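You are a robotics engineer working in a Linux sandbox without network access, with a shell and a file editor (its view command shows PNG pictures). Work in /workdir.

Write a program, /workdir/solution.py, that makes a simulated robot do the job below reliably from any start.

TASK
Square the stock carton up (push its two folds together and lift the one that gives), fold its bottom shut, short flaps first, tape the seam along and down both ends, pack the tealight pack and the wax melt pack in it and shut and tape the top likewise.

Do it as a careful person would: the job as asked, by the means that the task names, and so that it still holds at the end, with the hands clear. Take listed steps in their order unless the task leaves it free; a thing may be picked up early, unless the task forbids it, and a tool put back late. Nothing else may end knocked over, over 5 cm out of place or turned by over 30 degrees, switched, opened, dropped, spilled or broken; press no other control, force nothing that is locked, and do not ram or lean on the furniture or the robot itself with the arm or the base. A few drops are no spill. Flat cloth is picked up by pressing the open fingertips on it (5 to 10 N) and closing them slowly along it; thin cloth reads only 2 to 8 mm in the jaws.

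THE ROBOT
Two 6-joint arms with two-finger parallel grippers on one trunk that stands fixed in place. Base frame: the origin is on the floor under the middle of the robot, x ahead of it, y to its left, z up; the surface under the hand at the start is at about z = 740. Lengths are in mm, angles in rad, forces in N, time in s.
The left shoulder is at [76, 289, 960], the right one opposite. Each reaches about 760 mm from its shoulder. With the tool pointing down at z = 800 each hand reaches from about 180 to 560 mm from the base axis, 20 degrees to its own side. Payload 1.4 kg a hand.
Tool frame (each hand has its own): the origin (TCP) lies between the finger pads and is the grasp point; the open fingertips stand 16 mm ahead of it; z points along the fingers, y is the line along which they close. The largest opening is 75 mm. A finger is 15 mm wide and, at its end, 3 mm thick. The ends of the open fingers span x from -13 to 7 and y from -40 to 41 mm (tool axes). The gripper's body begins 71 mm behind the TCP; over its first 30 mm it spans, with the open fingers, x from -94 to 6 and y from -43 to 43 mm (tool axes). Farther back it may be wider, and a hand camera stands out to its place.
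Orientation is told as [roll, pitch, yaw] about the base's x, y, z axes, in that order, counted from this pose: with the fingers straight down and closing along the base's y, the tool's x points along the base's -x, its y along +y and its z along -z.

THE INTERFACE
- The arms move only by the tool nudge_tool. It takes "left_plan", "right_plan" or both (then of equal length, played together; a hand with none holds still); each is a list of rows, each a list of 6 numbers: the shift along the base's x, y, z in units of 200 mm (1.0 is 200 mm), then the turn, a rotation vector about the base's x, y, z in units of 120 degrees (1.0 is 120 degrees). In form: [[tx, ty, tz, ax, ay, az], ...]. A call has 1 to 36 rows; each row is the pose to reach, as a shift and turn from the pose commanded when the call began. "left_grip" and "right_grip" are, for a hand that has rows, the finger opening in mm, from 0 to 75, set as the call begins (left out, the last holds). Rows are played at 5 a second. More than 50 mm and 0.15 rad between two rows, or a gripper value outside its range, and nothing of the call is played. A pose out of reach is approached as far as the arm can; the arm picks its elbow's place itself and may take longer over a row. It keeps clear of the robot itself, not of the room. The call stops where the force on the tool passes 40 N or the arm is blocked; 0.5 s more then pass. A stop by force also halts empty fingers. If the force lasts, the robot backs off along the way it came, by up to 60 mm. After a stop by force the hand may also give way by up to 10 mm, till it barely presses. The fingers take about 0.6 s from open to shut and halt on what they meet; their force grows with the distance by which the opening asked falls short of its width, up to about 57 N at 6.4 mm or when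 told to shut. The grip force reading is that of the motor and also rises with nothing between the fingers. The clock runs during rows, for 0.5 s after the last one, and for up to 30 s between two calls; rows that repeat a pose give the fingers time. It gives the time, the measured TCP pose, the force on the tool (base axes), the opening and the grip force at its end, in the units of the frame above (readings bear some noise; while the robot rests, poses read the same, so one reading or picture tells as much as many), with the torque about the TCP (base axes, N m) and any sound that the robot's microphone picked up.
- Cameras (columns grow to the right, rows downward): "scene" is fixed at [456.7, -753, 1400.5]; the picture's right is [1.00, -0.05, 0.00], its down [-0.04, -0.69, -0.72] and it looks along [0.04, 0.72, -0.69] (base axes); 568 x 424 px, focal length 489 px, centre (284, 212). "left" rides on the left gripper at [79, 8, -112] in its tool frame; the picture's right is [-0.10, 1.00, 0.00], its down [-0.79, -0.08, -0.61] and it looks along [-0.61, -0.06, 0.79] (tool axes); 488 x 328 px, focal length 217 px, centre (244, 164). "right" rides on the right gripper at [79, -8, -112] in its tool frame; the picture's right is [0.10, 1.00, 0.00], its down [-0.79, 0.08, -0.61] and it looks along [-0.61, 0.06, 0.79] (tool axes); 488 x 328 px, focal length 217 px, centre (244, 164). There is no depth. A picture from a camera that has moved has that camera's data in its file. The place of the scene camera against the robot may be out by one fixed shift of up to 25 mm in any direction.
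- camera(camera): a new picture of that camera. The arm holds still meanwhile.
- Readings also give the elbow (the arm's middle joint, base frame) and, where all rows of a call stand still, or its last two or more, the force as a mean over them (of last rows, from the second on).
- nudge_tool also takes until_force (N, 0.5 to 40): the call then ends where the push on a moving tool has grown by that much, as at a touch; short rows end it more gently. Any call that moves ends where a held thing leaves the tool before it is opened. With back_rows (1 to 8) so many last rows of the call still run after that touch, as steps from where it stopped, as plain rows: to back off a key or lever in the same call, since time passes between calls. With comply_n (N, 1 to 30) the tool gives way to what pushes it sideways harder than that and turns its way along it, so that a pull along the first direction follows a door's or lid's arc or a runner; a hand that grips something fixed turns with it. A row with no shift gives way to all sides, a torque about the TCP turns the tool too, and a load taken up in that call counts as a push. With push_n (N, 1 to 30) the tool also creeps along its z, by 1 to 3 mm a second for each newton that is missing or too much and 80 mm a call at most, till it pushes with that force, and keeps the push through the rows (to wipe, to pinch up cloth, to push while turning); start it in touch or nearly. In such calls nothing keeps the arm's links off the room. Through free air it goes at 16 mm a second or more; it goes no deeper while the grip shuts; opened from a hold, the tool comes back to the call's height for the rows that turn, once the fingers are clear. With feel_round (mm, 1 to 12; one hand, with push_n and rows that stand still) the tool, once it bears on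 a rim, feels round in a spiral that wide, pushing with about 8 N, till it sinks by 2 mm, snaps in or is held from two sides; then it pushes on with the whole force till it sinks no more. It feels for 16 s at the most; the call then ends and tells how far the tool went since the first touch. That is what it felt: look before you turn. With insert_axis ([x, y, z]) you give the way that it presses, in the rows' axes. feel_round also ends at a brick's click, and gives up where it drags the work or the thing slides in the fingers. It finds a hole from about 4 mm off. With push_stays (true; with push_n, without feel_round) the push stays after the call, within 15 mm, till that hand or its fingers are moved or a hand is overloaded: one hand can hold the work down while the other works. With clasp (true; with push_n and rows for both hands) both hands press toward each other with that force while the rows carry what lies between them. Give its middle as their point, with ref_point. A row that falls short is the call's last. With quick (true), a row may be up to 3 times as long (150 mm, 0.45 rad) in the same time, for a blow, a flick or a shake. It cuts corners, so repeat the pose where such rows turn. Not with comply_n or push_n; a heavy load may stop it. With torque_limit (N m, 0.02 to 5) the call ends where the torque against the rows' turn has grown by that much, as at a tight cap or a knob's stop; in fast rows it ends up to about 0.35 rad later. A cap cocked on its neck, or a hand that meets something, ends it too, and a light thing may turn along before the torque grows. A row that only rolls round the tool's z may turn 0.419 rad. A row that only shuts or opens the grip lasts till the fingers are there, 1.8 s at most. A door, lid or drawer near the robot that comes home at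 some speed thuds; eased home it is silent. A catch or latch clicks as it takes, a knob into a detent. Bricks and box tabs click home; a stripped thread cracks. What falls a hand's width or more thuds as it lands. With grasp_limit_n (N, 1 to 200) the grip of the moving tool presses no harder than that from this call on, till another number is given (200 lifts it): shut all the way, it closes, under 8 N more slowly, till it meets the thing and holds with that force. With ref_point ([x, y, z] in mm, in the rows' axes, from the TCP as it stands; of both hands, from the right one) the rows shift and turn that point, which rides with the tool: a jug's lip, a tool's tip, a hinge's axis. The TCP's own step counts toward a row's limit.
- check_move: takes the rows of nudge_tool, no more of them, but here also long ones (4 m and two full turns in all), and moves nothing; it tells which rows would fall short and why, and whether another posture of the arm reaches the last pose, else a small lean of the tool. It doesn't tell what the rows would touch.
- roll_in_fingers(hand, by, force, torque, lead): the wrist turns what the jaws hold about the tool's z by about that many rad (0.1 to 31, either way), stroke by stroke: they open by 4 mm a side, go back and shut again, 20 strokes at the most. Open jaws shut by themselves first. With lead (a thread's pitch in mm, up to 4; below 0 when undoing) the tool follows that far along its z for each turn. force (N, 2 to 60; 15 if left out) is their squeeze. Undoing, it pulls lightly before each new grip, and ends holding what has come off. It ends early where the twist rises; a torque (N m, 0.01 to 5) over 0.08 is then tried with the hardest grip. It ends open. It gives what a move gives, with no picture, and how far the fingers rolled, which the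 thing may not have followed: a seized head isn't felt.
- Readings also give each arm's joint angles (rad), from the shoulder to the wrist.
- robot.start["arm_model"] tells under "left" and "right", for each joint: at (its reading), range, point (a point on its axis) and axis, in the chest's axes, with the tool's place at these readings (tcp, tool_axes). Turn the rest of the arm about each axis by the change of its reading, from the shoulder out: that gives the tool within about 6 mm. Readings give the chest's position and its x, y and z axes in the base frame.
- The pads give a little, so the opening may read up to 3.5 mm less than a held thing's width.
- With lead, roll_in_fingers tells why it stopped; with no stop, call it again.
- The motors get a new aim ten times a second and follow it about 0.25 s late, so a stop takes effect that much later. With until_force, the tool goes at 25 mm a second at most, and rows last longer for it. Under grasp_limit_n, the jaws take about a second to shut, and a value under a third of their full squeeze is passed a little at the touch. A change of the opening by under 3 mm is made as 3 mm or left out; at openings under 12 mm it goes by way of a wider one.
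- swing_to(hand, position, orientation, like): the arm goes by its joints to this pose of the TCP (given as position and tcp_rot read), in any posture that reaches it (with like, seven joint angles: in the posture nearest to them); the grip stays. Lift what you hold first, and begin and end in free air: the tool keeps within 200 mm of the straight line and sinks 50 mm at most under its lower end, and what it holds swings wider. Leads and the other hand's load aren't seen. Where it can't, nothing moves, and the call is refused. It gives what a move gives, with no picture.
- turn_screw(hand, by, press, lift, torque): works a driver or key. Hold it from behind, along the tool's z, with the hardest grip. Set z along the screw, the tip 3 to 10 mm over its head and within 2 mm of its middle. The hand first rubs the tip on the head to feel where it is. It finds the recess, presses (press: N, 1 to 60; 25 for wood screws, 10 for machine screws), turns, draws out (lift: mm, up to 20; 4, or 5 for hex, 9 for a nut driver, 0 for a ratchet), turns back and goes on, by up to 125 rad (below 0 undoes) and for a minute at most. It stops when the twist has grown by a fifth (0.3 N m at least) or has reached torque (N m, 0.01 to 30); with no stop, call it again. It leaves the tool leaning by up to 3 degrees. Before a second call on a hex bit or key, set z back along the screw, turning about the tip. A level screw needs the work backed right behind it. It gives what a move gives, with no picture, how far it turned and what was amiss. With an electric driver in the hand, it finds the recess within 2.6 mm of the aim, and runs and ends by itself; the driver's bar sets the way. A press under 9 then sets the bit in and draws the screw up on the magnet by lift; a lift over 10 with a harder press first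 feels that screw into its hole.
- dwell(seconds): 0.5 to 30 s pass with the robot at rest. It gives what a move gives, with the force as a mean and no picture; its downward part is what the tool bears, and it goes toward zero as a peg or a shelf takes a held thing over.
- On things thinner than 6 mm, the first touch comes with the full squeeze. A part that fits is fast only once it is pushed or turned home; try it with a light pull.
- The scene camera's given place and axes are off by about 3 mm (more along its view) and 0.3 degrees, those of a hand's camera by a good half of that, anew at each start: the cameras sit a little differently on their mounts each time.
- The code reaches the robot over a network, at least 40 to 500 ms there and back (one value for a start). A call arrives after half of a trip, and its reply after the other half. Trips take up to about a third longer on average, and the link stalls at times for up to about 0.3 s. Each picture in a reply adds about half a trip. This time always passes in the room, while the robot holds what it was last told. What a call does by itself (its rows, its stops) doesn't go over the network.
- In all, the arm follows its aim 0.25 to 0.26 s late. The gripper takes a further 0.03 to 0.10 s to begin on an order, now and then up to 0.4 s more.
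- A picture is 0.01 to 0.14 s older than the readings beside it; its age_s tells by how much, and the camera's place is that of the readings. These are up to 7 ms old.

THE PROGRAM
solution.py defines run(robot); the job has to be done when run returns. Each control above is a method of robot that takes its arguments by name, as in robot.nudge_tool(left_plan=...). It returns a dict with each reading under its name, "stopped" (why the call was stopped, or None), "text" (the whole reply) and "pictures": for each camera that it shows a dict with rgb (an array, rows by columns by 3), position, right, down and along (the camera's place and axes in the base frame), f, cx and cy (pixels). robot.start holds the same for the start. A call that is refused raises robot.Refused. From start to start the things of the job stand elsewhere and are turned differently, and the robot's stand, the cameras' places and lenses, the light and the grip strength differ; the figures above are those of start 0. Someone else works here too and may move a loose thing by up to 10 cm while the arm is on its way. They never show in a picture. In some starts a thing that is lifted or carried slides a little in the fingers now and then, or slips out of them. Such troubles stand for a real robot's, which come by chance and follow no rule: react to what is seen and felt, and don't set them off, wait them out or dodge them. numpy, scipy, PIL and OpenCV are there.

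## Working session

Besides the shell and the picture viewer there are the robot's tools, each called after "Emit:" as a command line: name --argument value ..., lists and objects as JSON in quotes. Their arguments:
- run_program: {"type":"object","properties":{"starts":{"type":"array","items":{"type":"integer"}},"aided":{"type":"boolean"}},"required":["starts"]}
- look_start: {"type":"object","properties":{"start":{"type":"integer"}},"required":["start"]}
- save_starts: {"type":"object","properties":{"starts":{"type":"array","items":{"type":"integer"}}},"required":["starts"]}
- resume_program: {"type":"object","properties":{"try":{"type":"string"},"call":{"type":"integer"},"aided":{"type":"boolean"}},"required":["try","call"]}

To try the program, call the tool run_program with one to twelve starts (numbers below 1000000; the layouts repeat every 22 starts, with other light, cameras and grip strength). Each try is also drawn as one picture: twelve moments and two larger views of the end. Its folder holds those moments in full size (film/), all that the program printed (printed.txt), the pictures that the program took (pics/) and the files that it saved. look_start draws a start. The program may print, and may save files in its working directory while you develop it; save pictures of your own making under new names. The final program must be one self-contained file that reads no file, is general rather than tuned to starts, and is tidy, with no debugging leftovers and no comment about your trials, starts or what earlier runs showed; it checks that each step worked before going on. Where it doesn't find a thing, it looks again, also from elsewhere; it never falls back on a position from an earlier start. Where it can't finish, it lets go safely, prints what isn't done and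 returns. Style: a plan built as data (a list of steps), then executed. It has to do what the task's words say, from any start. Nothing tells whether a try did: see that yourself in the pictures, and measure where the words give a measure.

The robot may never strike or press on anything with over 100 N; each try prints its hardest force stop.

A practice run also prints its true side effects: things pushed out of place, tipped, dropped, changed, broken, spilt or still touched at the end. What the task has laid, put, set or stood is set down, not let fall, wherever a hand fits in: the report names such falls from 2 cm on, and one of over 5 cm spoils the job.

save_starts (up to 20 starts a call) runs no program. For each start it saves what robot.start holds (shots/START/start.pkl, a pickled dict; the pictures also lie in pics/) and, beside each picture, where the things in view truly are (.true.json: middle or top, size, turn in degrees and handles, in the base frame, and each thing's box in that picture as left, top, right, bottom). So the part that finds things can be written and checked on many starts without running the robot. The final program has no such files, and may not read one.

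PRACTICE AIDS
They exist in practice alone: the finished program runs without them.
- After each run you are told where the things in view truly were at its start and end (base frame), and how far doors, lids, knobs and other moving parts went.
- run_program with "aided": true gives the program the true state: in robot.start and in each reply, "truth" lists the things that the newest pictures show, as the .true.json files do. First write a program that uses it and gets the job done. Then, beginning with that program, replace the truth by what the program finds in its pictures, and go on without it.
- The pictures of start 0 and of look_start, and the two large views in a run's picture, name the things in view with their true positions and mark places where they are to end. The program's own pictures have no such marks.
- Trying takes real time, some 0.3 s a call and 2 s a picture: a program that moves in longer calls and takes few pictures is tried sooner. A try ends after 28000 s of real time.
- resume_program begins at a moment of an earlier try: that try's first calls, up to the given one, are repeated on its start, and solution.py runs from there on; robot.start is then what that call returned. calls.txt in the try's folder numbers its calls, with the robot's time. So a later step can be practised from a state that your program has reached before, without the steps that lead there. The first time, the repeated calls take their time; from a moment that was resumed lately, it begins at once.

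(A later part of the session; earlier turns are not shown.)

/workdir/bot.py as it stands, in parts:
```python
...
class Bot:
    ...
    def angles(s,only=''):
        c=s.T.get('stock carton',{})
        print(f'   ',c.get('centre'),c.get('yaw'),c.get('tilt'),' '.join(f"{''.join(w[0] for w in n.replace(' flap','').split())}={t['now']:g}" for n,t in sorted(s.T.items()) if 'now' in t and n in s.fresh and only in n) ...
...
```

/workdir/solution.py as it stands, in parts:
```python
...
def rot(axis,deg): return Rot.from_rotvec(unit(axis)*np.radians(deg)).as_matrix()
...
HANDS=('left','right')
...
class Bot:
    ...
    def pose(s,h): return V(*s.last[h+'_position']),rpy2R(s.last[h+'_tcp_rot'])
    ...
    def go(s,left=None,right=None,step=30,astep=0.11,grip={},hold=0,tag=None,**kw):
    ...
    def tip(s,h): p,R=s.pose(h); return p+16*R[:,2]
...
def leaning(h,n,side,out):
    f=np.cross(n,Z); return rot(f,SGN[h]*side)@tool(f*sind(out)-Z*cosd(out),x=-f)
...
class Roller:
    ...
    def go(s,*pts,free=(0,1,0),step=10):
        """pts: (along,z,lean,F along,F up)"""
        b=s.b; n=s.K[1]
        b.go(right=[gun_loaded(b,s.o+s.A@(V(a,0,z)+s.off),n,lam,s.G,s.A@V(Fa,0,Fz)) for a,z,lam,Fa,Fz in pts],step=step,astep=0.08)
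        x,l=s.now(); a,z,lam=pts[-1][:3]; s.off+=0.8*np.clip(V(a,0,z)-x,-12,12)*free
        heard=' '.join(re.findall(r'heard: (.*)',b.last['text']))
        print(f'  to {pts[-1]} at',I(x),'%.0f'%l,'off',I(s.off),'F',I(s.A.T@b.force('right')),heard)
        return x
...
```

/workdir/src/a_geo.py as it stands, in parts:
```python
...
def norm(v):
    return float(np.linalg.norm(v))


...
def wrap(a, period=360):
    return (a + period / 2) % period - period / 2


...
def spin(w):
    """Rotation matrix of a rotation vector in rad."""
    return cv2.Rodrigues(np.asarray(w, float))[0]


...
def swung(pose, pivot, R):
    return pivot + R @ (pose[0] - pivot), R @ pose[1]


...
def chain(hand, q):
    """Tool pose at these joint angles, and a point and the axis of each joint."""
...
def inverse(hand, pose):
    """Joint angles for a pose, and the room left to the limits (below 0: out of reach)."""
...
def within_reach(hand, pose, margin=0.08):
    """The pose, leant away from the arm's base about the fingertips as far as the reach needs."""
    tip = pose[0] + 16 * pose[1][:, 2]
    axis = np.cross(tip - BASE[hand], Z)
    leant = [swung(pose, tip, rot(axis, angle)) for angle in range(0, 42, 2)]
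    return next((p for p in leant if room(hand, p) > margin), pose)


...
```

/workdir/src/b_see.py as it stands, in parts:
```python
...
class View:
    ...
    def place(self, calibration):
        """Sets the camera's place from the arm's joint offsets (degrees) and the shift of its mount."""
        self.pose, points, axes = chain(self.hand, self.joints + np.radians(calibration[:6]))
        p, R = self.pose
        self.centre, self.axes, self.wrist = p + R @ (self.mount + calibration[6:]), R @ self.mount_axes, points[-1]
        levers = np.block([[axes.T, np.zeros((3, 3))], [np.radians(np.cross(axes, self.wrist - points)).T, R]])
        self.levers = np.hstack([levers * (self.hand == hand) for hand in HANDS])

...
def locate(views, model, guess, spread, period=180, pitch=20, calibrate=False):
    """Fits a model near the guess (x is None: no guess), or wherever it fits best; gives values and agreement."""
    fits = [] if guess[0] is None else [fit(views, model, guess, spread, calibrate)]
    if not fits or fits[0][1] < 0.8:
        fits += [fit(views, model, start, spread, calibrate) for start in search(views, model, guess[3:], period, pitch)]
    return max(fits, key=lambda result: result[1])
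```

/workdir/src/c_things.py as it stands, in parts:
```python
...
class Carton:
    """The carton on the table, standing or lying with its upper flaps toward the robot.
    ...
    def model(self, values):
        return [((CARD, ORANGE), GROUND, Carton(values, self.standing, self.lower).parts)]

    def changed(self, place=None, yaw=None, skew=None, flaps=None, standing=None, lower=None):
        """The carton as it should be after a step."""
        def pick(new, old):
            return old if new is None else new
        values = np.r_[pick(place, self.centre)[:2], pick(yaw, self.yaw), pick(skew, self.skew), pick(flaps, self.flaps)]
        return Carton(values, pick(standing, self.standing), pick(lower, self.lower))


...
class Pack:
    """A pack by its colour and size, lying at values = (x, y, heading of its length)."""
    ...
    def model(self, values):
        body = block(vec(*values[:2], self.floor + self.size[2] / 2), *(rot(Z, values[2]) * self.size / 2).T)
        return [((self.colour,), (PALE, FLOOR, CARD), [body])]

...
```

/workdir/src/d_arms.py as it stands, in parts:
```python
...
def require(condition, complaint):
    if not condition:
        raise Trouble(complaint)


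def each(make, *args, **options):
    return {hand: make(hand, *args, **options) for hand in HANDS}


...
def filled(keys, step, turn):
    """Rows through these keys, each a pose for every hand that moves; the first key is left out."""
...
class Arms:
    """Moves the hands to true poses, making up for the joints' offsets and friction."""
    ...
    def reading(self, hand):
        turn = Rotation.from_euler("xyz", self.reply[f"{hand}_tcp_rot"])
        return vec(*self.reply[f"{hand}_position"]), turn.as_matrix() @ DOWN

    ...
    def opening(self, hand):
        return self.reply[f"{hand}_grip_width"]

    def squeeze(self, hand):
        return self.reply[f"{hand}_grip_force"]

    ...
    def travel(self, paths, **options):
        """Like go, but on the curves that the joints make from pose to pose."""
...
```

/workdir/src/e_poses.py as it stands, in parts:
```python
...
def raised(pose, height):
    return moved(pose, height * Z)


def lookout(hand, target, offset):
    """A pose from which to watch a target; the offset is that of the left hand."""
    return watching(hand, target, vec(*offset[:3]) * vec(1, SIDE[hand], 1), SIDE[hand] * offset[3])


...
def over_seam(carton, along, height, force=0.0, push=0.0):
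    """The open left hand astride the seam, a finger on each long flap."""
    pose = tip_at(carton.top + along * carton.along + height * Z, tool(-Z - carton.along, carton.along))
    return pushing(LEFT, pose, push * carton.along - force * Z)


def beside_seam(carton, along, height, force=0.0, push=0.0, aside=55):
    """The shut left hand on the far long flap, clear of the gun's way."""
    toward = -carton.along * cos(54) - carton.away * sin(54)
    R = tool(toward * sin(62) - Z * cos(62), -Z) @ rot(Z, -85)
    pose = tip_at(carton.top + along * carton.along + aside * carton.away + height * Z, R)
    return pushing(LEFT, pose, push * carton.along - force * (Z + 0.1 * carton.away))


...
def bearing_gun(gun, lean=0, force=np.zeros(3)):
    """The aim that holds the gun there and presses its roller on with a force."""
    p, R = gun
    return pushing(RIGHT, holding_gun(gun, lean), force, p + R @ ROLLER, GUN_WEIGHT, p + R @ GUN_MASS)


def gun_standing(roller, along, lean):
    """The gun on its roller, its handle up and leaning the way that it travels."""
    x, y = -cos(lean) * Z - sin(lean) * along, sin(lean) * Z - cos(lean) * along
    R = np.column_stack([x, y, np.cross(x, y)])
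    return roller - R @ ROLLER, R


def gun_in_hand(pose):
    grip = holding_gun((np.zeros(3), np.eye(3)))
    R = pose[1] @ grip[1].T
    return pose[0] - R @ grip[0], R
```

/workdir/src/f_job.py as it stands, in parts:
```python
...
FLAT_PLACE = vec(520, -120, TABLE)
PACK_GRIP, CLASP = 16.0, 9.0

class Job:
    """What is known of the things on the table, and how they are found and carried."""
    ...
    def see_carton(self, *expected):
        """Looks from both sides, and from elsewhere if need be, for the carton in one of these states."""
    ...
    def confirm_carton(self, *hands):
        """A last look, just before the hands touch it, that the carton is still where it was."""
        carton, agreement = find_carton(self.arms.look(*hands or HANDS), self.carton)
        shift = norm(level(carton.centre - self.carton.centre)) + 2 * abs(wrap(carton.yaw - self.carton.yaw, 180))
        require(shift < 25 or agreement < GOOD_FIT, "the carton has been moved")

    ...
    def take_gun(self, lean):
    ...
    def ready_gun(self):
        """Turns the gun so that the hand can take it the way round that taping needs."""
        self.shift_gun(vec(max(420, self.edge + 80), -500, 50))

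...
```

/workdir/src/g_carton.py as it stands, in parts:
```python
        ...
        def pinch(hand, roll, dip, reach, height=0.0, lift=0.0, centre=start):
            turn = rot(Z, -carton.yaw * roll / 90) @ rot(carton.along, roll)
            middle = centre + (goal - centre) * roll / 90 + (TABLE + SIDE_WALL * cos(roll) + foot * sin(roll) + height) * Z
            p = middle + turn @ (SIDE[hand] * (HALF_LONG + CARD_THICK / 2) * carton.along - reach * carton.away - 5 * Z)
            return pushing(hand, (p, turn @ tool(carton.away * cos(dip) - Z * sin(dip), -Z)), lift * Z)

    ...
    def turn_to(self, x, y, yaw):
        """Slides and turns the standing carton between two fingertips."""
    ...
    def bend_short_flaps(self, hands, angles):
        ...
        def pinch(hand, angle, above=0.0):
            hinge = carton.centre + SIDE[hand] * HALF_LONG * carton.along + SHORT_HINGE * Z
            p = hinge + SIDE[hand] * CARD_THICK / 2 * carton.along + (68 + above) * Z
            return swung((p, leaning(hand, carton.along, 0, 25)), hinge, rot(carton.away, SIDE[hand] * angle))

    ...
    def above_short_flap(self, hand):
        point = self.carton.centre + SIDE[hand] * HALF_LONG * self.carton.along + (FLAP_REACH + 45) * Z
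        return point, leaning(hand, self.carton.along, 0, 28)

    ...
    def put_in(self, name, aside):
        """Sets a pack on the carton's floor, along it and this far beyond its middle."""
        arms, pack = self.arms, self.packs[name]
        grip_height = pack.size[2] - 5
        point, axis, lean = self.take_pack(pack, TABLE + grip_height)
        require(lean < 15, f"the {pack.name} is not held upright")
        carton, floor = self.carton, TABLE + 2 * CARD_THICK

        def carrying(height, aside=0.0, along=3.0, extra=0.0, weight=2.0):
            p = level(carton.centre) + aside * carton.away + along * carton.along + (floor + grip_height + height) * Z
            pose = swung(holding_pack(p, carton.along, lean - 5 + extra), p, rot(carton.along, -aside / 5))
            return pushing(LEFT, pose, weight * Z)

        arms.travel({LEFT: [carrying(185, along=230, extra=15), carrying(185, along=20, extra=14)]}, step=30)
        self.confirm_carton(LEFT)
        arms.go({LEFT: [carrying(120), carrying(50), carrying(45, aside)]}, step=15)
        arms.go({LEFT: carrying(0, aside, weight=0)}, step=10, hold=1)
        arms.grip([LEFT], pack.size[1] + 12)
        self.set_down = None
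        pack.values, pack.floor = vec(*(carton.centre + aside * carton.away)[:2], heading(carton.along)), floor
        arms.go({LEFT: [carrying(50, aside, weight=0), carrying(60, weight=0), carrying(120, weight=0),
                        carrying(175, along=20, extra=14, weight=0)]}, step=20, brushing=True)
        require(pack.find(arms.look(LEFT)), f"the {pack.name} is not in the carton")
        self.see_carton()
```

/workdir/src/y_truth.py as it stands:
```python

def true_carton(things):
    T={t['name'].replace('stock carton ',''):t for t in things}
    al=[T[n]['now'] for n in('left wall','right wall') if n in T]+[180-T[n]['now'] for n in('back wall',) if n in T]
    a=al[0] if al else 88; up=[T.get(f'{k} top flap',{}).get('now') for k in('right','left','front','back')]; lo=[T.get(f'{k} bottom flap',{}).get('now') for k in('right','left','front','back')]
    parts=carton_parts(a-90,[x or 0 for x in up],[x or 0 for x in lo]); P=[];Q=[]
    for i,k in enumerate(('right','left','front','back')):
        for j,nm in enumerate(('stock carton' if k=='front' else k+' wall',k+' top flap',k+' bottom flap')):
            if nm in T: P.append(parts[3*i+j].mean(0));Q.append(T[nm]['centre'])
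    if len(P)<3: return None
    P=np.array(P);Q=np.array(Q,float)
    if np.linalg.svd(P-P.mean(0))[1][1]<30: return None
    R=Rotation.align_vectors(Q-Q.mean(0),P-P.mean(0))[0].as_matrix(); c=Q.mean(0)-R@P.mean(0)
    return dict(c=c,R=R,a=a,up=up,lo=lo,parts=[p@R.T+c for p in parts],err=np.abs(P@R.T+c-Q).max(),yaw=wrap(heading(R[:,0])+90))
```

```bash
cd /workdir; cat > src/h_tape.py <<'E'

    # ------------------------------------------------------------ taping

    def draw_tape(self):
        """Rolls one strip up the right end, along the seam and down the left end, and cuts it there.

        The left hand keeps the flaps down and the carton in its place.
        """
        arms, carton = self.arms, self.carton
        axes = np.column_stack([carton.along, carton.away, Z])
        origin, trim = carton.top.copy(), np.zeros(3)
        wall, deck, leg = END_WALL + ROLLER_RADIUS, ROLLER_RADIUS, -54
        in_air, on_top, on_wall = vec(1, 1, 1), vec(1, 1, 0), vec(0, 1, 1)

        def aim(along, height, lean, push=0.0, press=0.0):
            gun = gun_standing(origin + axes @ (vec(along, 0, height) + trim), carton.along, lean)
            return bearing_gun(gun, 0, axes @ vec(push, 0, -press))

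        def roll(free, *stops, step=10, left=None):
            """Takes the roller through the stops and trims what it then lacks in the free directions."""
            arms.go({RIGHT: [aim(*stop) for stop in stops], **({LEFT: left} if left else {})}, step=step, turn=0.08)
            p, R = gun_in_hand(arms.pose(RIGHT))
            at = axes.T @ (p + R @ ROLLER - origin)
            trim[:] += 0.8 * np.clip(vec(stops[-1][0], 0, stops[-1][1]) - at, -12, 12) * free
            return at

        def along_top(*places):
            for along in places:
                roll(on_top, (along, deck, np.interp(along, (-100, 100), (0, 53)), 0, 7))

        arms.travel({LEFT: over_seam(carton, 70, 100)}, grip=75)
        self.confirm_carton(LEFT)
        arms.go({LEFT: [over_seam(carton, 70, 45), over_seam(carton, 70, 20, 8)]}, step=15)
        arms.go({LEFT: over_seam(carton, 70, 0, HOLD_DOWN)}, step=8, hold=2, grip=45, brushing=True)
        require(arms.tip(LEFT)[2] < origin[2] + 14, "the flaps don't go down")

        arms.travel({RIGHT: aim(-190, 70, -5)}, step=25, turn=0.1)
        roll(in_air, (-95, 45, -5), step=25)
        roll(in_air, (-95, 25, -5))
        origin[2] += np.clip(roll(on_top, (-95, deck, -5, 0, 1.8))[2] - deck, -10, 10)
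        roll(in_air, (-95, 25, -5), (-145, 25, -5), (-145, leg, -8), step=20)
        arms.heard = ""
        at = roll(on_wall, (-wall, leg, -8), (-wall, leg, -8, 5.5),
                  left=[arms.aim[LEFT], over_seam(carton, 70, 0, HOLD_DOWN, -3.5)])
        origin += np.clip(at[0] + wall - 1.5, -10, 10) * carton.along
        for height in (-30, -8):
            roll(on_wall, (-wall, height, -8, 5.5))
        roll(on_top, (-wall, -5, -8, 1), (-123, 8, -8, 0.5), (-116, 14, -5), (-108, 13, -3),
             left=over_seam(carton, 70, 0, HOLD_DOWN))
        along_top(-106, -80, -50, -15)

        arms.go({LEFT: [over_seam(carton, 70, 0, 3), over_seam(carton, 75, 30)]}, step=15, brushing=True)
        arms.go({LEFT: [beside_seam(carton, 60, 50, aside=80), beside_seam(carton, 25, 25)]}, grip=0)
        arms.go({LEFT: beside_seam(carton, 25, 0, 3)}, step=10, hold=1)
        arms.go({LEFT: beside_seam(carton, 25, 0, HOLD_DOWN)}, step=10)
        along_top(25, 65, 85, 102)
        roll(on_wall, (104, deck, 54, 0, 1), (116, 14, 55), (126, 8, 56), (128, -4, 56))
        roll(on_wall, (wall, -8, 56, -5), left=beside_seam(carton, 25, 0, HOLD_DOWN, 2.5))
        for height in (-30, leg):
            roll(on_wall, (wall, height, 56, -5))
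        for lean in range(46, 20, -8):
            roll(on_wall, (wall, leg, lean, -4))
            if "snap" in arms.heard:
                break
        roll(0, (wall + 8, leg, lean), (155, leg, lean), (175, -20, lean), (175, 45, lean),
             left=beside_seam(carton, 25, 0, HOLD_DOWN), step=15)
        arms.go({LEFT: [beside_seam(carton, 25, 0, 2), beside_seam(carton, 25, 40), beside_seam(carton, 60, 90, aside=130)]},
                step=15)

    def seal(self, x, y, yaw):
        """Tapes the carton, turned so that both arms reach along its seam, and looks the strip over."""
        self.ready_gun()
        self.turn_to(x, y, yaw)
        self.take_gun(0)
        lay_gun, high = self.set_down, vec(560, -230, self.carton.top[2] + 85)

        def carry_back():
            self.arms.travel({RIGHT: [raised(self.arms.aim[RIGHT], 40), bearing_gun(gun_standing(high, rot(Z, 27) @ Y, -5))]},
                             step=25, turn=0.1)
            lay_gun()

        self.set_down = carry_back
        self.draw_tape()
        carry_back()
        self.see_carton(self.carton.changed(flaps=SHUT))
        self.turn_to(x, y, 0)
        cover = tape_cover(self.see_carton(), self.carton)
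        require(min(cover) > 0.7 and min(self.carton.flaps) > 75, "the tape doesn't hold the seam and both ends")

    # ------------------------------------------------------------ leaving off

    def back_off(self):
        """Sets down what is held, lets go of the carton and draws the hands back."""
        arms = self.arms
        set_down, self.set_down = self.set_down, None
        holding = [hand for hand in HANDS if set_down and arms.opening(hand) > 12 and arms.squeeze(hand) > 8]
        for hand in set(HANDS) - set(holding):
            p, R = arms.pose(hand)
            arms.go({hand: (p, R)}, grip=min(75, arms.opening(hand) + 15), hold=2, brushing=True, grasp_limit_n=200)
            arms.go({hand: [within_reach(hand, (p - 50 * R[:, 2] + up * Z, R)) for up in (10, 70)]}, step=20, brushing=True)
        if holding:
            set_down()

    def clear_hands(self):
        self.arms.travel({hand: (vec(330, 330 * SIDE[hand], 1010), leaning(hand, Y, 0, 20)) for hand in HANDS})
E
cat > src/i_plan.py <<'E'


PLAN = [
    ("find the things", Job.survey),
    ("set the packs aside", Job.set_packs_aside),
    ("slide the flat carton into place", Job.slide_flat),
    ("lay the tape gun ready", Job.ready_gun),
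    ("square the carton up", Job.square_up),
    ("stand it bottom up", Job.stand_up, 460, -60),
    ("fold the bottom's short flaps", Job.fold_bottom_short_flaps),
    ("fold the bottom's long flaps", Job.fold_long_flaps),
    ("tape the bottom", Job.seal, 475, -75, 56),
    ("lay the carton on its side", Job.lay_down),
    ("stand it on its bottom", Job.stand_up, 450, 85),
    ("spread the top's short flaps", Job.spread_short_flaps),
    ("pack the tealight pack", Job.put_in, "tealight", 28),
    ("pack the wax melt pack", Job.put_in, "wax melt", -32),
    ("fold the top's short flaps", Job.fold_top_short_flaps),
    ("fold the top's long flaps", Job.fold_long_flaps),
    ("tape the top", Job.seal, 470, -25, 53),
    ("put the tape gun back", Job.return_gun),
]
ATTEMPTS = 3


def attempt(step, job, *arguments):
    """Runs a step; gives what went wrong, or None."""
    try:
        step(job, *arguments)
    except (Trouble, job.arms.robot.Refused) as trouble:
        return str(trouble)
    return None


def run(robot):
    job = Job(robot)
    for index, (name, step, *arguments) in enumerate(PLAN):
        for _ in range(ATTEMPTS):
            trouble = attempt(step, job, *arguments)
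            if trouble is None:
                break
            print(f"Could not {name}: {trouble}")
            attempt(Job.back_off, job)
            if job.carton is not None:
                attempt(Job.see_carton, job)
        else:
            print("Not done:", "; ".join(entry[0] for entry in PLAN[index:]))
            attempt(Job.return_gun, job)
            break
    attempt(Job.clear_hands, job)
E
sed -i 's/^PACK_GRIP, CLASP = 16.0, 9.0/PACK_GRIP, CLASP, HOLD_DOWN = 16.0, 9.0, 22.0/' src/f_job.py
cat > src/z_dev.py <<'E'


# ================= dev harness
import pickle, sys, time, re, builtins, traceback, os
np.set_printoptions(precision=1,suppress=True,linewidth=200)
_out=open('out.txt','w'); _log=[]; _states={}; _calls=[0]; _truth={}; _job=[None]; _rows=[]
def say(*a): _out.write(' '.join(str(x) for x in a)+'\n'); _out.flush()
def print(*a): say('PRINT',*a); builtins.print(*a)
def I(v): return '('+','.join('%.0f'%x for x in v)+')'
def where():
    f=sys._getframe(2)
    while f and (f.f_code.co_name in('go','travel','grip','settle','watch','roll','shut','_go','look','_look','along_top','<listcomp>')): f=f.f_back
    return f'{f.f_code.co_name}:{f.f_lineno}'
class Counted:
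    def __init__(s,r): s.r=r; s.start=r.start; s.Refused=r.Refused
    def __getattr__(s,k):
        def call(**a):
            _calls[0]+=1; r=getattr(s.r,k)(**a)
            if k=='camera': s.pic=r
            return r
        return call
_go0=Arms.go
def _go(s,paths,*a,**k):
    w=where()
    for h,p in paths.items():
        m=min(inverse(h,x)[1] for x in (p if isinstance(p,list) else [p]))
        if m<0: say('  !! reach',w,h,'%.2f'%m,[np.round(inverse(h,x)[0],2).tolist() for x in (p if isinstance(p,list) else [p]) if inverse(h,x)[1]==m][:1])
    s.where=w
    try: return _go0(s,paths,*a,**k)
    finally:
        o=f"{w} c{_calls[0]} t{s.reply['time_s']:.0f}"
        for h in paths: o+=f" |{h[0].upper()}{I(s.pose(h)[0])} e{I(s.pose(h)[0]-s.aim[h][0])} F{I(s.reply[h+'_force'])} w{s.opening(h):.1f}/{s.squeeze(h):.0f}"
        say('  .',o,' '.join(l[:170] for l in s.reply['text'].split('\n') if not re.match(r'(left_|right_|time_s|chest|left joints|right joints|stops so far)',l)))
Arms.go=_go
_look0=Arms.look
def _look(s,*hands):
    out=[]; w=where(); _truth.clear()
    for h in hands:
        out+=_look0(s,h); r=s.robot.pic
        for t in r.get('truth') or []: _truth[t['name']]=t
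        p=dict(r['pictures'][h]); p['rgb']=cv2.imencode('.png',np.asarray(p['rgb'],np.uint8))[1]
        _log.append(dict(cam=h,where=w,call=_calls[0],pic=p,read=s.reading(h),w=s.opening(h),cal=s.calibration[h].copy(),truth=r.get('truth')))
    return out
if not os.environ.get('DRY'): Arms.look=_look
def truth_line():
    C=true_carton(list(_truth.values())) if _truth else None
    if C is None: return ''
    f=lambda v:'/'.join('-' if x is None else '%.0f'%x for x in v)
    return f"TRUE {I(C['c'])} yaw {C['yaw']:.0f} up {I(100*C['R'][:,2])} a {C['a']:.0f} top {f(C['up'])} bot {f(C['lo'])}"
_fc0=find_carton
def find_carton(views,expected):
    c,q=_fc0(views,expected)
    say(f" carton #{len(_log)-1} {sys._getframe(1).f_code.co_name[:4]} q{q:.2f} {I(c.centre)} yaw {c.yaw:.0f} skew {c.skew:.0f} {I(c.flaps)}",truth_line()); return c,q
_pf0=Pack.find
def _pf(s,views):
    v,q=locate(views,s.model,s.values,vec(30,30,30),pitch=15); ok=_pf0(s,views); t=_truth.get(s.name)
    say(f" {s.name} #{len(_log)-1} q{q:.2f} {I(v)}",t and f"TRUE {I(t['centre'])} {t['yaw']} tilt {t['tilt']}"); return ok
if not os.environ.get('DRY'): Pack.find=_pf
_fg0=Job.find_gun
def _fg(s,views):
    v,q=locate(views,gun_model,[None]*3 if s.gun is None else s.gun,vec(30,30,15),360,15); t=_truth.get('blue tape gun')
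    say(f" gun #{len(_log)-1} q{q:.2f} {I(v)}",t and f"TRUE {I(t['centre'])} {t['yaw']} tilt {t['tilt']}"); return _fg0(s,views)
if not os.environ.get('DRY'): Job.find_gun=_fg
_tc0=tape_cover
def tape_cover(views,carton):
    r=_tc0(views,carton); say(' tape',np.round(r,2).tolist(),[(n,{k:v for k,v in t.items() if k not in('name','box')}) for n,t in _truth.items() if 'tape' in n and 'gun' not in n]); return [1,1,1] if TRUST_TAPE else r
def dump(j):
    a=j.arms; c=j.carton
    return pickle.dumps(dict(arms={k:getattr(a,k) for k in('calibration','slack','sent','aim','adrift')},reply={k:v for k,v in a.reply.items() if k not in('pictures','truth')},job={k:getattr(j,k) for k in('gun','gun_home','edge')},
        packs={n:dict(p.__dict__) for n,p in j.packs.items()},carton=c and (c.values,c.standing,c.lower),calls=_calls[0]))
def load(j,b):
    d=pickle.loads(b); j.arms.__dict__.update(d['arms']); j.__dict__.update(d['job']); j.carton=Carton(*d['carton']); j.arms.reply=d['reply']; _calls[0]=d['calls']
    for n,p in j.packs.items(): p.__dict__.update(d['packs'][n])
def save(): pickle.dump(_log,open('log.pkl','wb')); pickle.dump(_states,open('states.pkl','wb'))
def wrapped(i,name,step):
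    def f(job,*a):
        if RESUME and _job[0] is None: load(job,pickle.load(open(f'/workdir/runs/{RESUME[0]}/states.pkl','rb'))[RESUME[1]])
        _job[0]=job; _states.setdefault(i,dump(job)); save()
        say(f"== {i} {name} call {_calls[0]} t{job.arms.reply['time_s']:.0f} real {time.time()-_t0:.0f} cpu {time.process_time():.0f}")
        step(job,*a)
        if i==0:
            say(' cal',job.arms.calibration,'edge',job.edge); T={t['name']:t for e in _log for t in e['truth'] or []}
            if T:
                C=true_carton(list(T.values())); say(' err carton',I(job.carton.centre-C['c']),'%.1f'%wrap(job.carton.yaw-C['yaw']),*[(I(v[:2]-vec(*T[n]['centre'][:2])),round(float(wrap(v[2]-T[n]['yaw'],180)),1)) for n,v in [(p.name,p.values) for p in job.packs.values()]+[('blue tape gun',job.gun)] if n in T])
    return f
_run0=run; _t0=time.time()
def run(robot):
    steps=[(n,wrapped(i,n,s),*a) for i,(n,s,*a) in enumerate(PLAN)]
    PLAN[:]=steps[RESUME[1] if RESUME else 0:LAST+1]
    try: _run0(Counted(robot))
    except Exception: say(traceback.format_exc()); raise
    finally:
        if _job[0]: _states.setdefault(LAST+1,dump(_job[0]))
        save(); say('== end call',_calls[0],'real %.0f'%(time.time()-_t0))
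RESUME=None; LAST=99; TRUST_TAPE=True
E
cat > mk.sh <<'E'
#!/bin/bash
# mk.sh final | mk.sh ['python overrides']
cd /workdir
if [ "$1" = final ]; then cat src/[a-i]_*.py > solution.py; else (cat src/[a-i]_*.py src/y_truth.py src/z_dev.py; echo "$1") > solution.py; fi
python3 -m py_compile solution.py
E
./mk.sh; wc -l solution.py
```

```text
1544 solution.py
```

```bash
cd /workdir; cat > dry2.py <<'E'
"""dry2.py LAYOUT... : kinematic dry run: reach, arm-arm, hand-table, hand-carton on travel"""
import sys,os,pickle,json
os.environ['DRY']='1'; os.makedirs('/tmp/dry',exist_ok=True); os.chdir('/tmp/dry')
SRC=''.join(open('/workdir/src/'+f).read() for f in sorted(os.listdir('/workdir/src')) if f[0]<'z' and f.endswith('.py'))
exec(SRC)
def seg(a,b,n): return np.linspace(vec(*a),vec(*b),n)
def parts(h,pose,w):
    p,R=pose; P={}
    poly=[(5,16),(-7,16),(-30,-18),(-55,-45),(-92,-65),(-92,-78),(7,-78),(5,16)]
    e=np.vstack([seg(a,b,5) for a,b in zip(poly,poly[1:])]); th=np.interp(e[:,1],[-70,16],[20,3])
    q=np.vstack([np.c_[e[:,0],s*(w/2+k*th),e[:,1]] for k in(0,1) for s in(1,-1)]); P['fing']=(q[q[:,2]<0]@R.T+p,0); P['tip']=(q[q[:,2]>=0]@R.T+p,0)
    P['body']=(np.array([(x,y,z) for x in np.linspace(-94,6,4) for y in np.linspace(-43,43,4) for z in(-71,-101)])@R.T+p,0)
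    cy=8*SIDE[h]; P['rod']=(seg((-20,0,-115),(85,cy,-118),8)@R.T+p,6); P['cam']=(vec(85,cy,-118)[None]@R.T+p,17)
    P['wrist']=(seg((-44,0,-110),(-44,0,-166),3)@R.T+p,32)
    J=chain(h,inverse(h,pose)[0])[1]; P['motor']=(seg(J[3],J[4],3),38); P['fore']=(seg(J[2],J[3],10),28)
    return P
def to_block(q,B):
    c=B.mean(0); A=np.array([B[4]-B[0],B[2]-B[0],B[1]-B[0]])/2; s=np.linalg.norm(A,axis=1); d=np.abs((q-c)@(A/s[:,None]).T)-s
    return (np.linalg.norm(np.maximum(d,0),axis=1)+np.minimum(d.max(1),0)).min()
def apart(A,B):
    f=lambda P:(np.vstack([q for q,r in P.values()]),np.concatenate([[r]*len(q) for q,r in P.values()]))
    (a,ra),(b,rb)=f(A),f(B); return (np.linalg.norm(a[:,None]-b[None],axis=2)-ra[:,None]-rb[None]).min()
class Fake:
    class Refused(Exception): pass
    def __init__(s,i): s.start=pickle.load(open(f'/workdir/shots/{i}/start.pkl','rb')); s.s=dict(s.start,text=''); s.n=0; s.rows=0
    def nudge_tool(s,**a):
        s.s=dict(s.s); s.n+=1
        for h in HANDS:
            if h+'_plan' in a:
                r=vec(*a[h+'_plan'][-1]); R=spin(r[3:]*np.radians(120))@Rotation.from_euler('xyz',s.s[h+'_tcp_rot']).as_matrix()
                s.s[h+'_position']=list(vec(*s.s[h+'_position'])+r[:3]*200); s.s[h+'_tcp_rot']=list(Rotation.from_matrix(R).as_euler('xyz')); n=len(a[h+'_plan'])
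                if h+'_grip' in a: s.s[h+'_grip_width']=a[h+'_grip']
        s.rows+=n; return s.s
    def swing_to(s,**k): return s.s
def require(*a): pass
Arms.look=lambda s,*h:[]
Pack.find=lambda s,v:True
Job.find_gun=lambda s,v:True
def find_carton(v,e): return e,1
def tape_cover(*a): return [1]
FRICTION=LOAD_FRICTION=SAG=np.zeros(6)
go0=Arms.go; seen={}
def go(s,paths,step=30,turn=0.1,grip=None,*a,**k):
    f=sys._getframe(1); trav=False
    while f.f_code.co_name in('go','travel','grip','settle','watch','roll','shut','along_top','see_carton','see_pack'): trav|=f.f_code.co_name=='travel'; f=f.f_back
    w=f'{f.f_code.co_name}:'+SRC.split('\n')[f.f_lineno-1].strip()[:60]
    P={h:p if isinstance(p,list) else [p] for h,p in paths.items()}
    keys=[{h:p[min(i,len(p)-1)] for h,p in P.items()} for i in range(max(map(len,P.values())))]
    bad={}
    def note(k,v,lim):
        if v<lim: bad[k]=min(bad.get(k,1e9),v)
    for row in filled([{h:s.aim[h] for h in P}]+keys,30,0.15):
        H={}
        for h in HANDS:
            pose=row.get(h,s.aim[h]); q,m=inverse(h,pose); H[h]=parts(h,pose,s.opening(h))
            if h not in row: continue
            j=np.argmin(np.r_[q-LIMITS[:,0],LIMITS[:,1]-q]); note(f'{h[0]} reach'+('span' if min((q-LIMITS[:,0]).min(),(LIMITS[:,1]-q).min())>m else f'q{j%6}{"-+"[j//6]}'),100*m,3)
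            for n,(q,r) in H[h].items():
                if n not in('tip','fing'): note(f'{h[0]} {n}-table',q[:,2].min()-r-740,8)
                note(f'{h[0]} {n}-platform',np.maximum(q[:,0]-170,q[:,2]-880).min()-r,15)
                if trav and J.carton is not None and f.f_code.co_name not in('survey',):
                    c=EXP[0] or J.carton; note(f'{h[0]} {n}-carton',min(to_block(q,B) for B in c.parts)-r,12)
                if trav:
                    for p in J.packs.values():
                        if p.values[0] is not None and not J.set_down: note(f'{h[0]} {n}-{p.name[:3]}',to_block(q,p.model(p.values)[0][2][0])-r,8)
        if trav or len(P)==2: note('arms',apart(*H.values()),62)
    if bad:
        o=f"{STEP[0]:2d} {w} {({k:round(float(v)) for k,v in bad.items()})}"; key=(STEP[0],w,tuple(bad))
        if key not in seen: print(LAY,o)
        seen[key]=1
    return go0(s,paths,step,turn,grip,*a,**k)
Arms.go=go; EXP=[None]; STEP=[0]
sc0=Job.see_carton
def sc(s,*e):
    EXP[0]=e[0] if e else None; r=sc0(s,*e); EXP[0]=None; return r
Job.see_carton=sc
EDGE={4:380,12:380,8:230,15:230,17:230,18:230}
last=int(os.environ.get('LAST',99))
for LAY in map(int,sys.argv[1:]):
    T={t['name']:t for c in('scene','left','right') for t in json.load(open(f'/workdir/shots/{LAY}/pics/000_{c}.true.json'))['things']}
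    F=Fake(LAY); J=Job(F); C=true_carton(list(T.values())); STEP[0]=0
    J.arms.travel({h:within_reach(h,raised(J.arms.aim[h],30)) for h in HANDS})
    for spots in SURVEY: J.arms.travel({h:lookout(h,vec(*sp,TABLE),o) for h,(sp,o) in spots.items()})
    J.carton=Carton([*C['c'][:2],C['yaw'],FLAT,*OPEN],False,OPEN); J.edge=EDGE.get(LAY,280); g=T.get('blue tape gun',dict(centre=(502,-541),yaw=10)); J.gun=vec(*g['centre'][:2],g['yaw'])
    for p in J.packs.values(): p.values=vec(*T[p.name]['centre'][:2],T[p.name]['yaw'])
    for STEP[0],(n,s,*a) in list(enumerate(PLAN))[1:last+1]: s(J,*a)
    if last==99: J.clear_hands(); print(LAY,'calls',F.n,'rows',F.rows)
E
time python3 dry2.py 9 2>&1 | tail -70
```

```text
9  2 slide_flat:self.arms.travel(each(tip, 0, 80), grip=0) {'arms': 62}
9  5 stand_up:arms.travel(each(pinch, 0, 30, 156, 15, centre=here)) {'l tip-carton': 8, 'r tip-carton': 6, 'l fing-carton': 7, 'r fing-carton': 2}
9  6 bend_short_flaps:self.arms.go({hand: [pinch(hand, angle) for angle in angles] {'r reachq3+': -7}
9  6 bend_short_flaps:self.arms.grip(hands, 40) {'r reachq3+': -7}
9  6 bend_short_flaps:self.arms.go({hand: pinch(hand, angles[-1] * 0.8, 50) for ha {'r reachq3+': -32}
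9  6 fold_bottom_short_flaps:arms.go({RIGHT: at_short_flap(RIGHT, carton, 10, gap=20, rad {'r reachq3+': -7}
9  7 fold_long_flaps:arms.travel(each(at_long_flap, carton, 0, gap=22, radius=110 {'r tip-carton': 8, 'arms': 59}
9  7 fold_long_flaps:arms.go(each(lambda hand: [at_long_flap(hand, carton, *stage {'arms': 27}
9  7 fold_long_flaps:arms.go(each(lambda hand: [at_long_flap(hand, carton, 70, ga {'arms': 57}
9  8 draw_tape:arms.travel({RIGHT: aim(-190, 70, -5)}, step=25, turn=0.1) {'r reachspan': 1}
9 10 stand_up:arms.travel(each(pinch, 0, 30, 156, 15, centre=here)) {'l tip-carton': 8, 'r tip-carton': 5, 'l fing-carton': 8, 'r fing-carton': 1}
9 12 put_in:arms.travel({LEFT: [carrying(185, along=230, extra=15), carr {'arms': 44}
9 12 sc: {'arms': 52}
9 13 put_in:arms.travel({LEFT: [carrying(185, along=230, extra=15), carr {'arms': 46}
9 13 sc: {'arms': 53}
9 15 fold_long_flaps:arms.travel(each(at_long_flap, carton, 0, gap=22, radius=110 {'l tip-carton': 8, 'arms': 59}
9 15 fold_long_flaps:arms.go(each(lambda hand: [at_long_flap(hand, carton, *stage {'arms': 28}
9 15 fold_long_flaps:arms.go(each(lambda hand: [at_long_flap(hand, carton, 70, ga {'arms': 57}
9 16 draw_tape:roll(on_wall, (wall, height, 56, -5)) {'r reachq3-': 2, 'r motor-platform': 8}
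9 calls 276 rows 2467
real	0m7.020s
user	0m7.107s
sys	0m0.052s
```

```bash
cd /workdir; python3 - <<'E'
def sub(f,a,b):
    s=open('src/'+f).read(); assert a in s,a; open('src/'+f,'w').write(s.replace(a,b))
sub('g_carton.py','return swung((p, leaning(hand, carton.along, 0, 25)), hinge, rot(carton.away, SIDE[hand] * angle))','R = leaning(hand, carton.along, 0, 35 if angles[0] > 0 else 25)\n            return swung((p, R), hinge, rot(carton.away, SIDE[hand] * angle))')
sub('g_carton.py','pinch(hand, angles[-1] * 0.8, 50)','pinch(hand, angles[-1] * 0.7, 42)')
sub('g_carton.py','leaning(hand, self.carton.along, 0, 28)','leaning(hand, self.carton.along, 0, 32)')
sub('g_carton.py','''        grip_height = pack.size[2] - 5
''','''        grip_height = pack.size[2] - 5
        arms.travel({RIGHT: resting(RIGHT)})
''')
sub('e_poses.py','def lookout(','''def resting(hand):
    return vec(330, 300 * SIDE[hand], 1010), leaning(hand, Y, 0, 20)


def lookout(''')
sub('h_tape.py','self.arms.travel({hand: (vec(330, 330 * SIDE[hand], 1010), leaning(hand, Y, 0, 20)) for hand in HANDS})','self.arms.travel(each(resting))')
sub('h_tape.py','aim(-190, 70, -5)','aim(-170, 60, -5)')
sub('i_plan.py','470, -25, 53','485, -25, 53')
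E
python3 dry2.py 9 2>&1 | grep -v "fold_long\|stand_up"; LAST=4 python3 dry2.py $(seq 0 21) 2>&1 | cut -c1-190
```

```text
9  2 slide_flat:self.arms.travel(each(tip, 0, 80), grip=0) {'arms': 62}
9 16 draw_tape:roll(on_wall, (wall, height, 56, -5)) {'r reachq3-': 1, 'r motor-platform': 7}
9 calls 278 rows 2486
4  1 pull_nearer:self.arms.go({LEFT: [pressing(LEFT, point + 8 * Z)] + [press {'l rod-table': 6, 'l cam-table': -5}
9  2 slide_flat:self.arms.travel(each(tip, 0, 80), grip=0) {'arms': 62}
```

```bash
cd /workdir; ./mk.sh 'ATTEMPTS=1;LAST=7'; cat > last.sh <<'E'
#!/bin/bash
# last.sh START [v] : log of the newest run of that start (v: with moves)
d=$(ls -d /workdir/runs/*_start${1:-*} | sort | tail -1); echo $d
if [ "$2" = v ]; then cat $d/out.txt; else grep -E -v '^  \. .*w[0-9.]+/[0-9]+ (heard: (rip|, )*)?$' $d/out.txt; fi | cut -c1-230
E
```

```text
(no output)
```

Emit:
run_program --starts '[9,4]' --aided true

```text
start 9: the program ran to its end; ended at 236 s after 129 calls; force stops 0; side effects: none; picture: runs/051_start9/film.png
truly, at the start (base frame, mm): stock carton middle [473.0, -70.0, 742.0], turned -90.0 degrees; tealight pack middle [422.0, 255.0, 760.0], turned 95.0 degrees; stock carton inside top [428.0, -70.0, 823.0], turned -90.0 degrees; wax melt pack middle [617.0, 223.0, 758.0], turned -167.0 degrees; blue tape gun middle [502.0, -491.0, 769.0], turned 10.0 degrees; stock carton back bottom flap middle [382.0, -230.0, 751.0], turned to 0.0 degrees (shut 90.0, open 0.0); stock carton back wall middle [473.0, -230.0, 751.0], turned to 178.0 degrees (shut 90.0, open 0.0); stock carton back top flap middle [564.0, -230.0, 751.0], turned to 0.0 degrees (shut 90.0, open 0.0)
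truly, at the end (base frame, mm): stock carton middle [346.0, -75.0, 871.0], turned -87.0 degrees; tealight pack middle [391.0, 412.0, 760.0], turned -180.0 degrees; wax melt pack middle [387.0, 321.0, 758.0], turned 179.0 degrees; stock carton right wall middle [435.0, -183.0, 871.0], turned to 88.4 degrees (shut 90.0, open 0.0); stock carton right bottom flap middle [433.0, -143.0, 914.0], turned to 96.4 degrees (shut 90.0, open 0.0); stock carton front bottom flap middle [376.0, -73.0, 950.0], turned to 47.1 degrees (shut 90.0, open 0.0); stock carton right top flap middle [434.0, -183.0, 784.0], turned to -0.0 degrees (shut 90.0, open 0.0); stock carton back bottom flap middle [480.0, -71.0, 950.0], turned to 47.4 degrees (shut 90.0, open 0.0); stock carton left wall middle [422.0, 40.0, 871.0], turned to 88.4 degrees (shut 90.0, open 0.0); blue tape gun middle [418.0, -501.0, 769.0], turned 51.0 degrees; stock carton left bottom flap middle [423.0, -1.0, 916.0], turned to 92.8 degrees (shut 90.0, open 0.0); stock carton front top flap middle [347.0, -75.0, 780.0], turned to 0.9 degrees (shut 90.0, open 0.0); stock carton back wall middle [510.0, -69.0, 871.0], turned to 91.6 degrees (shut 90.0, open 0.0); stock carton left top flap middle [422.0, 39.0, 784.0], turned to 1.2 degrees (shut 90.0, open 0.0)
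truly, parts that move: stock carton back bottom flap turns from 90 (shut) to 0 (open) degrees: 0 at the start, -0.1 to 90.5 on the way, 47.4 at the end; stock carton back wall turns from 90 (shut) to 0 (open) degrees: 178 at the start, 45 to 178 on the way, 91.6 at the end; stock carton back top flap turns from 90 (shut) to 0 (open) degrees: 0 at the start, 0 to 1.3 on the way, 0.6 at the end; stock carton left bottom flap turns from 90 (shut) to 0 (open) degrees: 0 at the start, -2.4 to 159.6 on the way, 92.8 at the end; stock carton left wall turns from 90 (shut) to 0 (open) degrees: 2 at the start, 2 to 135 on the way, 88.4 at the end; stock carton front bottom flap turns from 90 (shut) to 0 (open) degrees: 0 at the start, -1.5 to 90.4 on the way, 47.1 at the end; stock carton left top flap turns from 90 (shut) to 0 (open) degrees: 0 at the start, 0 to 2.2 on the way, 1.2 at the end; stock carton front top flap turns from 90 (shut) to 0 (open) degrees: 0 at the start, 0 to 2 on the way, 0.9 at the end

start 4: the program ran to its end; ended at 128 s after 58 calls; force stops 0; side effects: none; picture: runs/051_start4/film.png
truly, at the start (base frame, mm): stock carton middle [501.0, -134.0, 742.0], turned -87.0 degrees; tealight pack middle [589.0, 176.0, 760.0], turned -163.0 degrees; stock carton inside top [457.0, -137.0, 823.0], turned -87.0 degrees; wax melt pack middle [741.0, 151.0, 758.0], turned 85.0 degrees; stock carton back bottom flap middle [419.0, -299.0, 751.0], turned to 0.0 degrees (shut 90.0, open 0.0); stock carton back wall middle [510.0, -294.0, 751.0], turned to 178.0 degrees (shut 90.0, open 0.0)
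truly, at the end (base frame, mm): stock carton middle [501.0, -134.0, 742.0], turned -87.0 degrees; tealight pack middle [463.0, 421.0, 760.0], turned -180.0 degrees; stock carton inside top [457.0, -137.0, 823.0], turned -87.0 degrees; wax melt pack middle [742.0, 151.0, 758.0], turned 85.0 degrees; stock carton back bottom flap middle [419.0, -299.0, 751.0], turned to 0.0 degrees (shut 90.0, open 0.0); stock carton back wall middle [510.0, -294.0, 751.0], turned to 178.0 degrees (shut 90.0, open 0.0); stock carton front bottom flap middle [410.0, -140.0, 742.0], turned to 0.0 degrees (shut 90.0, open 0.0); stock carton left bottom flap middle [412.0, -109.0, 748.0], turned to 0.0 degrees (shut 90.0, open 0.0); stock carton left wall middle [499.0, -104.0, 748.0], turned to 2.0 degrees (shut 90.0, open 0.0); stock carton back top flap middle [601.0, -289.0, 751.0], turned to 0.0 degrees (shut 90.0, open 0.0); stock carton front top flap middle [592.0, -129.0, 742.0], turned to 0.0 degrees (shut 90.0, open 0.0); stock carton left top flap middle [587.0, -99.0, 748.0], turned to 0.0 degrees (shut 90.0, open 0.0); blue tape gun middle [602.0, -491.0, 769.0], turned 10.0 degrees
truly, parts that move: stock carton back bottom flap turns from 90 (shut) to 0 (open) degrees: 0 at the start, 0 to 0 on the way, 0 at the end; stock carton back wall turns from 90 (shut) to 0 (open) degrees: 178 at the start, 178 to 178 on the way, 178 at the end; stock carton back top flap turns from 90 (shut) to 0 (open) degrees: 0 at the start, 0 to 0 on the way, 0 at the end; stock carton front bottom flap turns from 90 (shut) to 0 (open) degrees: 0 at the start, 0 to 0 on the way, 0 at the end; stock carton left bottom flap turns from 90 (shut) to 0 (open) degrees: 0 at the start, 0 to 0 on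 the way, 0 at the end; stock carton left wall turns from 90 (shut) to 0 (open) degrees: 2 at the start, 2 to 2 on the way, 2 at the end; stock carton left top flap turns from 90 (shut) to 0 (open) degrees: 0 at the start, 0 to 0 on the way, 0 at the end; stock carton right bottom flap turns from 90 (shut) to 0 (open) degrees: -0 at the start, -0 to -0 on the way, -0 at the end
Could not set the packs aside: the wax melt pack can't be reached
Not done: set the packs aside; slide the flat carton into place; lay the tape gun ready; square the carton up; stand it bottom up; fold the bottom's short flaps; fold the bottom's long flaps
```

```bash
cd /workdir; ./last.sh 9; ./last.sh 4
```

```text
/workdir/runs/051_start9
== 0 find the things call 0 t0 real 0 cpu 0
 tealight pack #7 q1.00 (426,260,-85) TRUE (422,255,760) 95.0 tilt 0
 wax melt pack #7 q0.95 (619,226,12) TRUE (617,223,758) -167.0 tilt 0
 gun #7 q0.81 (501,-486,10) TRUE (502,-491,769) 10.0 tilt 0
 cal {'left': array([ 0.6, -0.2, -0.2, -1.3,  2.7, -3.7,  1.9, -0.2,  0.1]), 'right': array([ 0.1,  0. ,  0.1, -0.1, -1. ,  2.3,  1.5,  1.2,  0.8])} edge 290.0
 err carton (0,5,-0) -0.1 ('(3,5)', -0.0) ('(2,3)', -0.9) ('(-1,6)', -0.0)
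== 1 set the packs aside call 15 t20 real 22 cpu 10
 tealight pack #8 q1.00 (425,262,-85) TRUE (422,255,760) 95.0 tilt 0
 tealight pack #9 q1.00 (399,417,0) TRUE (391,412,760) -180.0 tilt 0
 wax melt pack #10 q0.98 (626,225,13) TRUE (617,223,758) -167.0 tilt 0
 wax melt pack #11 q1.00 (395,326,-0) TRUE (387,321,758) 179.0 tilt 0
== 2 slide the flat carton into place call 35 t67 real 59 cpu 10
 carton #13 see_ q0.97 (471,-144,746) yaw -0 skew 88 (0,1,2,-1) TRUE (473,-150,746) yaw -0 up (100,-0,-0) a 2 top -/0/0/0 bot -0/0/0/0
 carton #15 conf q0.89 (477,-143,746) yaw -0 skew 88 (0,1,2,-1) TRUE (473,-150,746) yaw 0 up (100,0,0) a 2 top -/0/0/0 bot -/0/0/0
 carton #17 see_ q0.98 (514,-128,746) yaw -1 skew 88 (0,1,2,-1) TRUE (516,-135,746) yaw -1 up (100,-2,0) a 2 top -/0/0/0 bot -/0/0/0
== 3 lay the tape gun ready call 47 t82 real 72 cpu 11
 gun #18 q0.78 (500,-488,10) TRUE (502,-491,769) 10.0 tilt 0
 gun #19 q0.76 (418,-500,51) TRUE (418,-501,769) 51.0 tilt 0
== 4 square the carton up call 57 t100 real 88 cpu 12
 carton #21 see_ q0.99 (514,-128,746) yaw -1 skew 88 (0,1,2,-1) TRUE (516,-135,746) yaw -1 up (100,-2,0) a 2 top -0/0/0/0 bot -/0/0/0
 carton #23 conf q0.96 (522,-130,745) yaw -1 skew 89 (0,1,2,-1) TRUE (516,-135,746) yaw -1 up (100,-2,0) a 2 top -0/0/0/0 bot -/0/0/0
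 carton #25 see_ q0.85 (513,-66,823) yaw -2 skew 4 (0,1,2,-1) TRUE (515,-72,823) yaw -2 up (100,-3,-0) a 87 top -0/1/0/-0 bot 0/0/0/0
== 5 stand it bottom up call 72 t132 real 121 cpu 12
 carton #27 conf q0.90 (517,-69,823) yaw -2 skew 3 (-0,1,2,-0) TRUE (515,-72,823) yaw -2 up (100,-3,-0) a 87 top -0/1/0/-0 bot 0/0/0/0
 carton #29 see_ q0.89 (437,-63,871) yaw 2 skew 3 (0,-1,2,0) TRUE (437,-69,871) yaw 2 up (0,0,-100) a 87 top -0/1/1/-0 bot 0/0/0/0
== 6 fold the bottom's short flaps call 92 t168 real 167 cpu 13
 carton #31 conf q0.92 (437,-66,871) yaw 2 skew -0 (-0,1,2,-2) TRUE (437,-69,871) yaw 2 up (0,0,-100) a 87 top -0/1/1/-0 bot 0/0/0/0
 carton #33 see_ q0.92 (430,-63,871) yaw 6 skew 2 (91,92,-1,-0) TRUE (430,-68,871) yaw 6 up (0,-0,-100) a 88 top -0/1/1/1 bot 105/104/-1/-0
== 7 fold the bottom's long flaps call 119 t216 real 217 cpu 13
 carton #35 conf q0.88 (434,-62,871) yaw 6 skew 3 (91,92,2,1) TRUE (430,-68,871) yaw 6 up (0,-0,-100) a 88 top -0/1/1/1 bot 105/104/-1/-0
 carton #37 see_ q0.96 (428,-65,871) yaw 3 skew 2 (90,89,49,49) TRUE (428,-72,871) yaw 3 up (-0,0,-100) a 88 top -0/1/1/1 bot 96/93/47/47
== end call 129 real 233
/workdir/runs/051_start4
== 0 find the things call 0 t0 real 0 cpu 0
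 tealight pack #7 q0.94 (595,173,16) TRUE (589,176,760) -163.0 tilt 0
 wax melt pack #7 q0.99 (743,145,-96) TRUE (741,151,758) 85.0 tilt 0
 gun #7 q0.83 (598,-491,10) TRUE (602,-491,769) 10.0 tilt 0
 cal {'left': array([ 0.2, -0.3, -0.1, -1.8,  0.1, -1.3,  1.2, -0.6,  0.2]), 'right': array([-0.5, -0. , -0.1, -0.8, -1.2, -0.1,  1.1,  1. ,  0.4])} edge 394.0
 err carton (5,-0,-0) -0.7 ('(9,-3)', -0.4) ('(7,-3)', -0.9) ('(2,-1)', -0.3)
== 1 set the packs aside call 15 t19 real 22 cpu 10
 tealight pack #8 q0.97 (600,175,17) TRUE (589,176,760) -163.0 tilt 0
 tealight pack #9 q1.00 (471,419,0) TRUE (463,421,760) -180.0 tilt 0
 wax melt pack #10 q1.00 (753,143,85) TRUE (741,151,758) 85.0 tilt 0
 wax melt pack #11 q1.00 (755,142,85) TRUE (741,151,758) 85.0 tilt 0
 wax melt pack #12 q0.97 (752,143,-95) TRUE (741,151,758) 85.0 tilt 0
 wax melt pack #13 q1.00 (754,144,85) TRUE (742,151,758) 85.0 tilt 0
 wax melt pack #14 q1.00 (751,144,-95) TRUE (742,151,758) 85.0 tilt 0
 wax melt pack #15 q1.00 (754,145,85) TRUE (742,151,758) 85.0 tilt 0
PRINT Could not set the packs aside: the wax melt pack can't be reached
 carton #17 see_ q0.89 (510,-213,746) yaw 3 skew 88 (-0,1,3,1) TRUE (506,-214,746) yaw 3 up (100,6,-0) a 2 top -/0/0/0 bot -0/0/0/0
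PRINT Not done: set the packs aside; slide the flat carton into place; lay the tape gun ready; square the carton up; stand it bottom up; fold the bottom's short flaps; fold the bottom's long flaps
== end call 58 real 97
```

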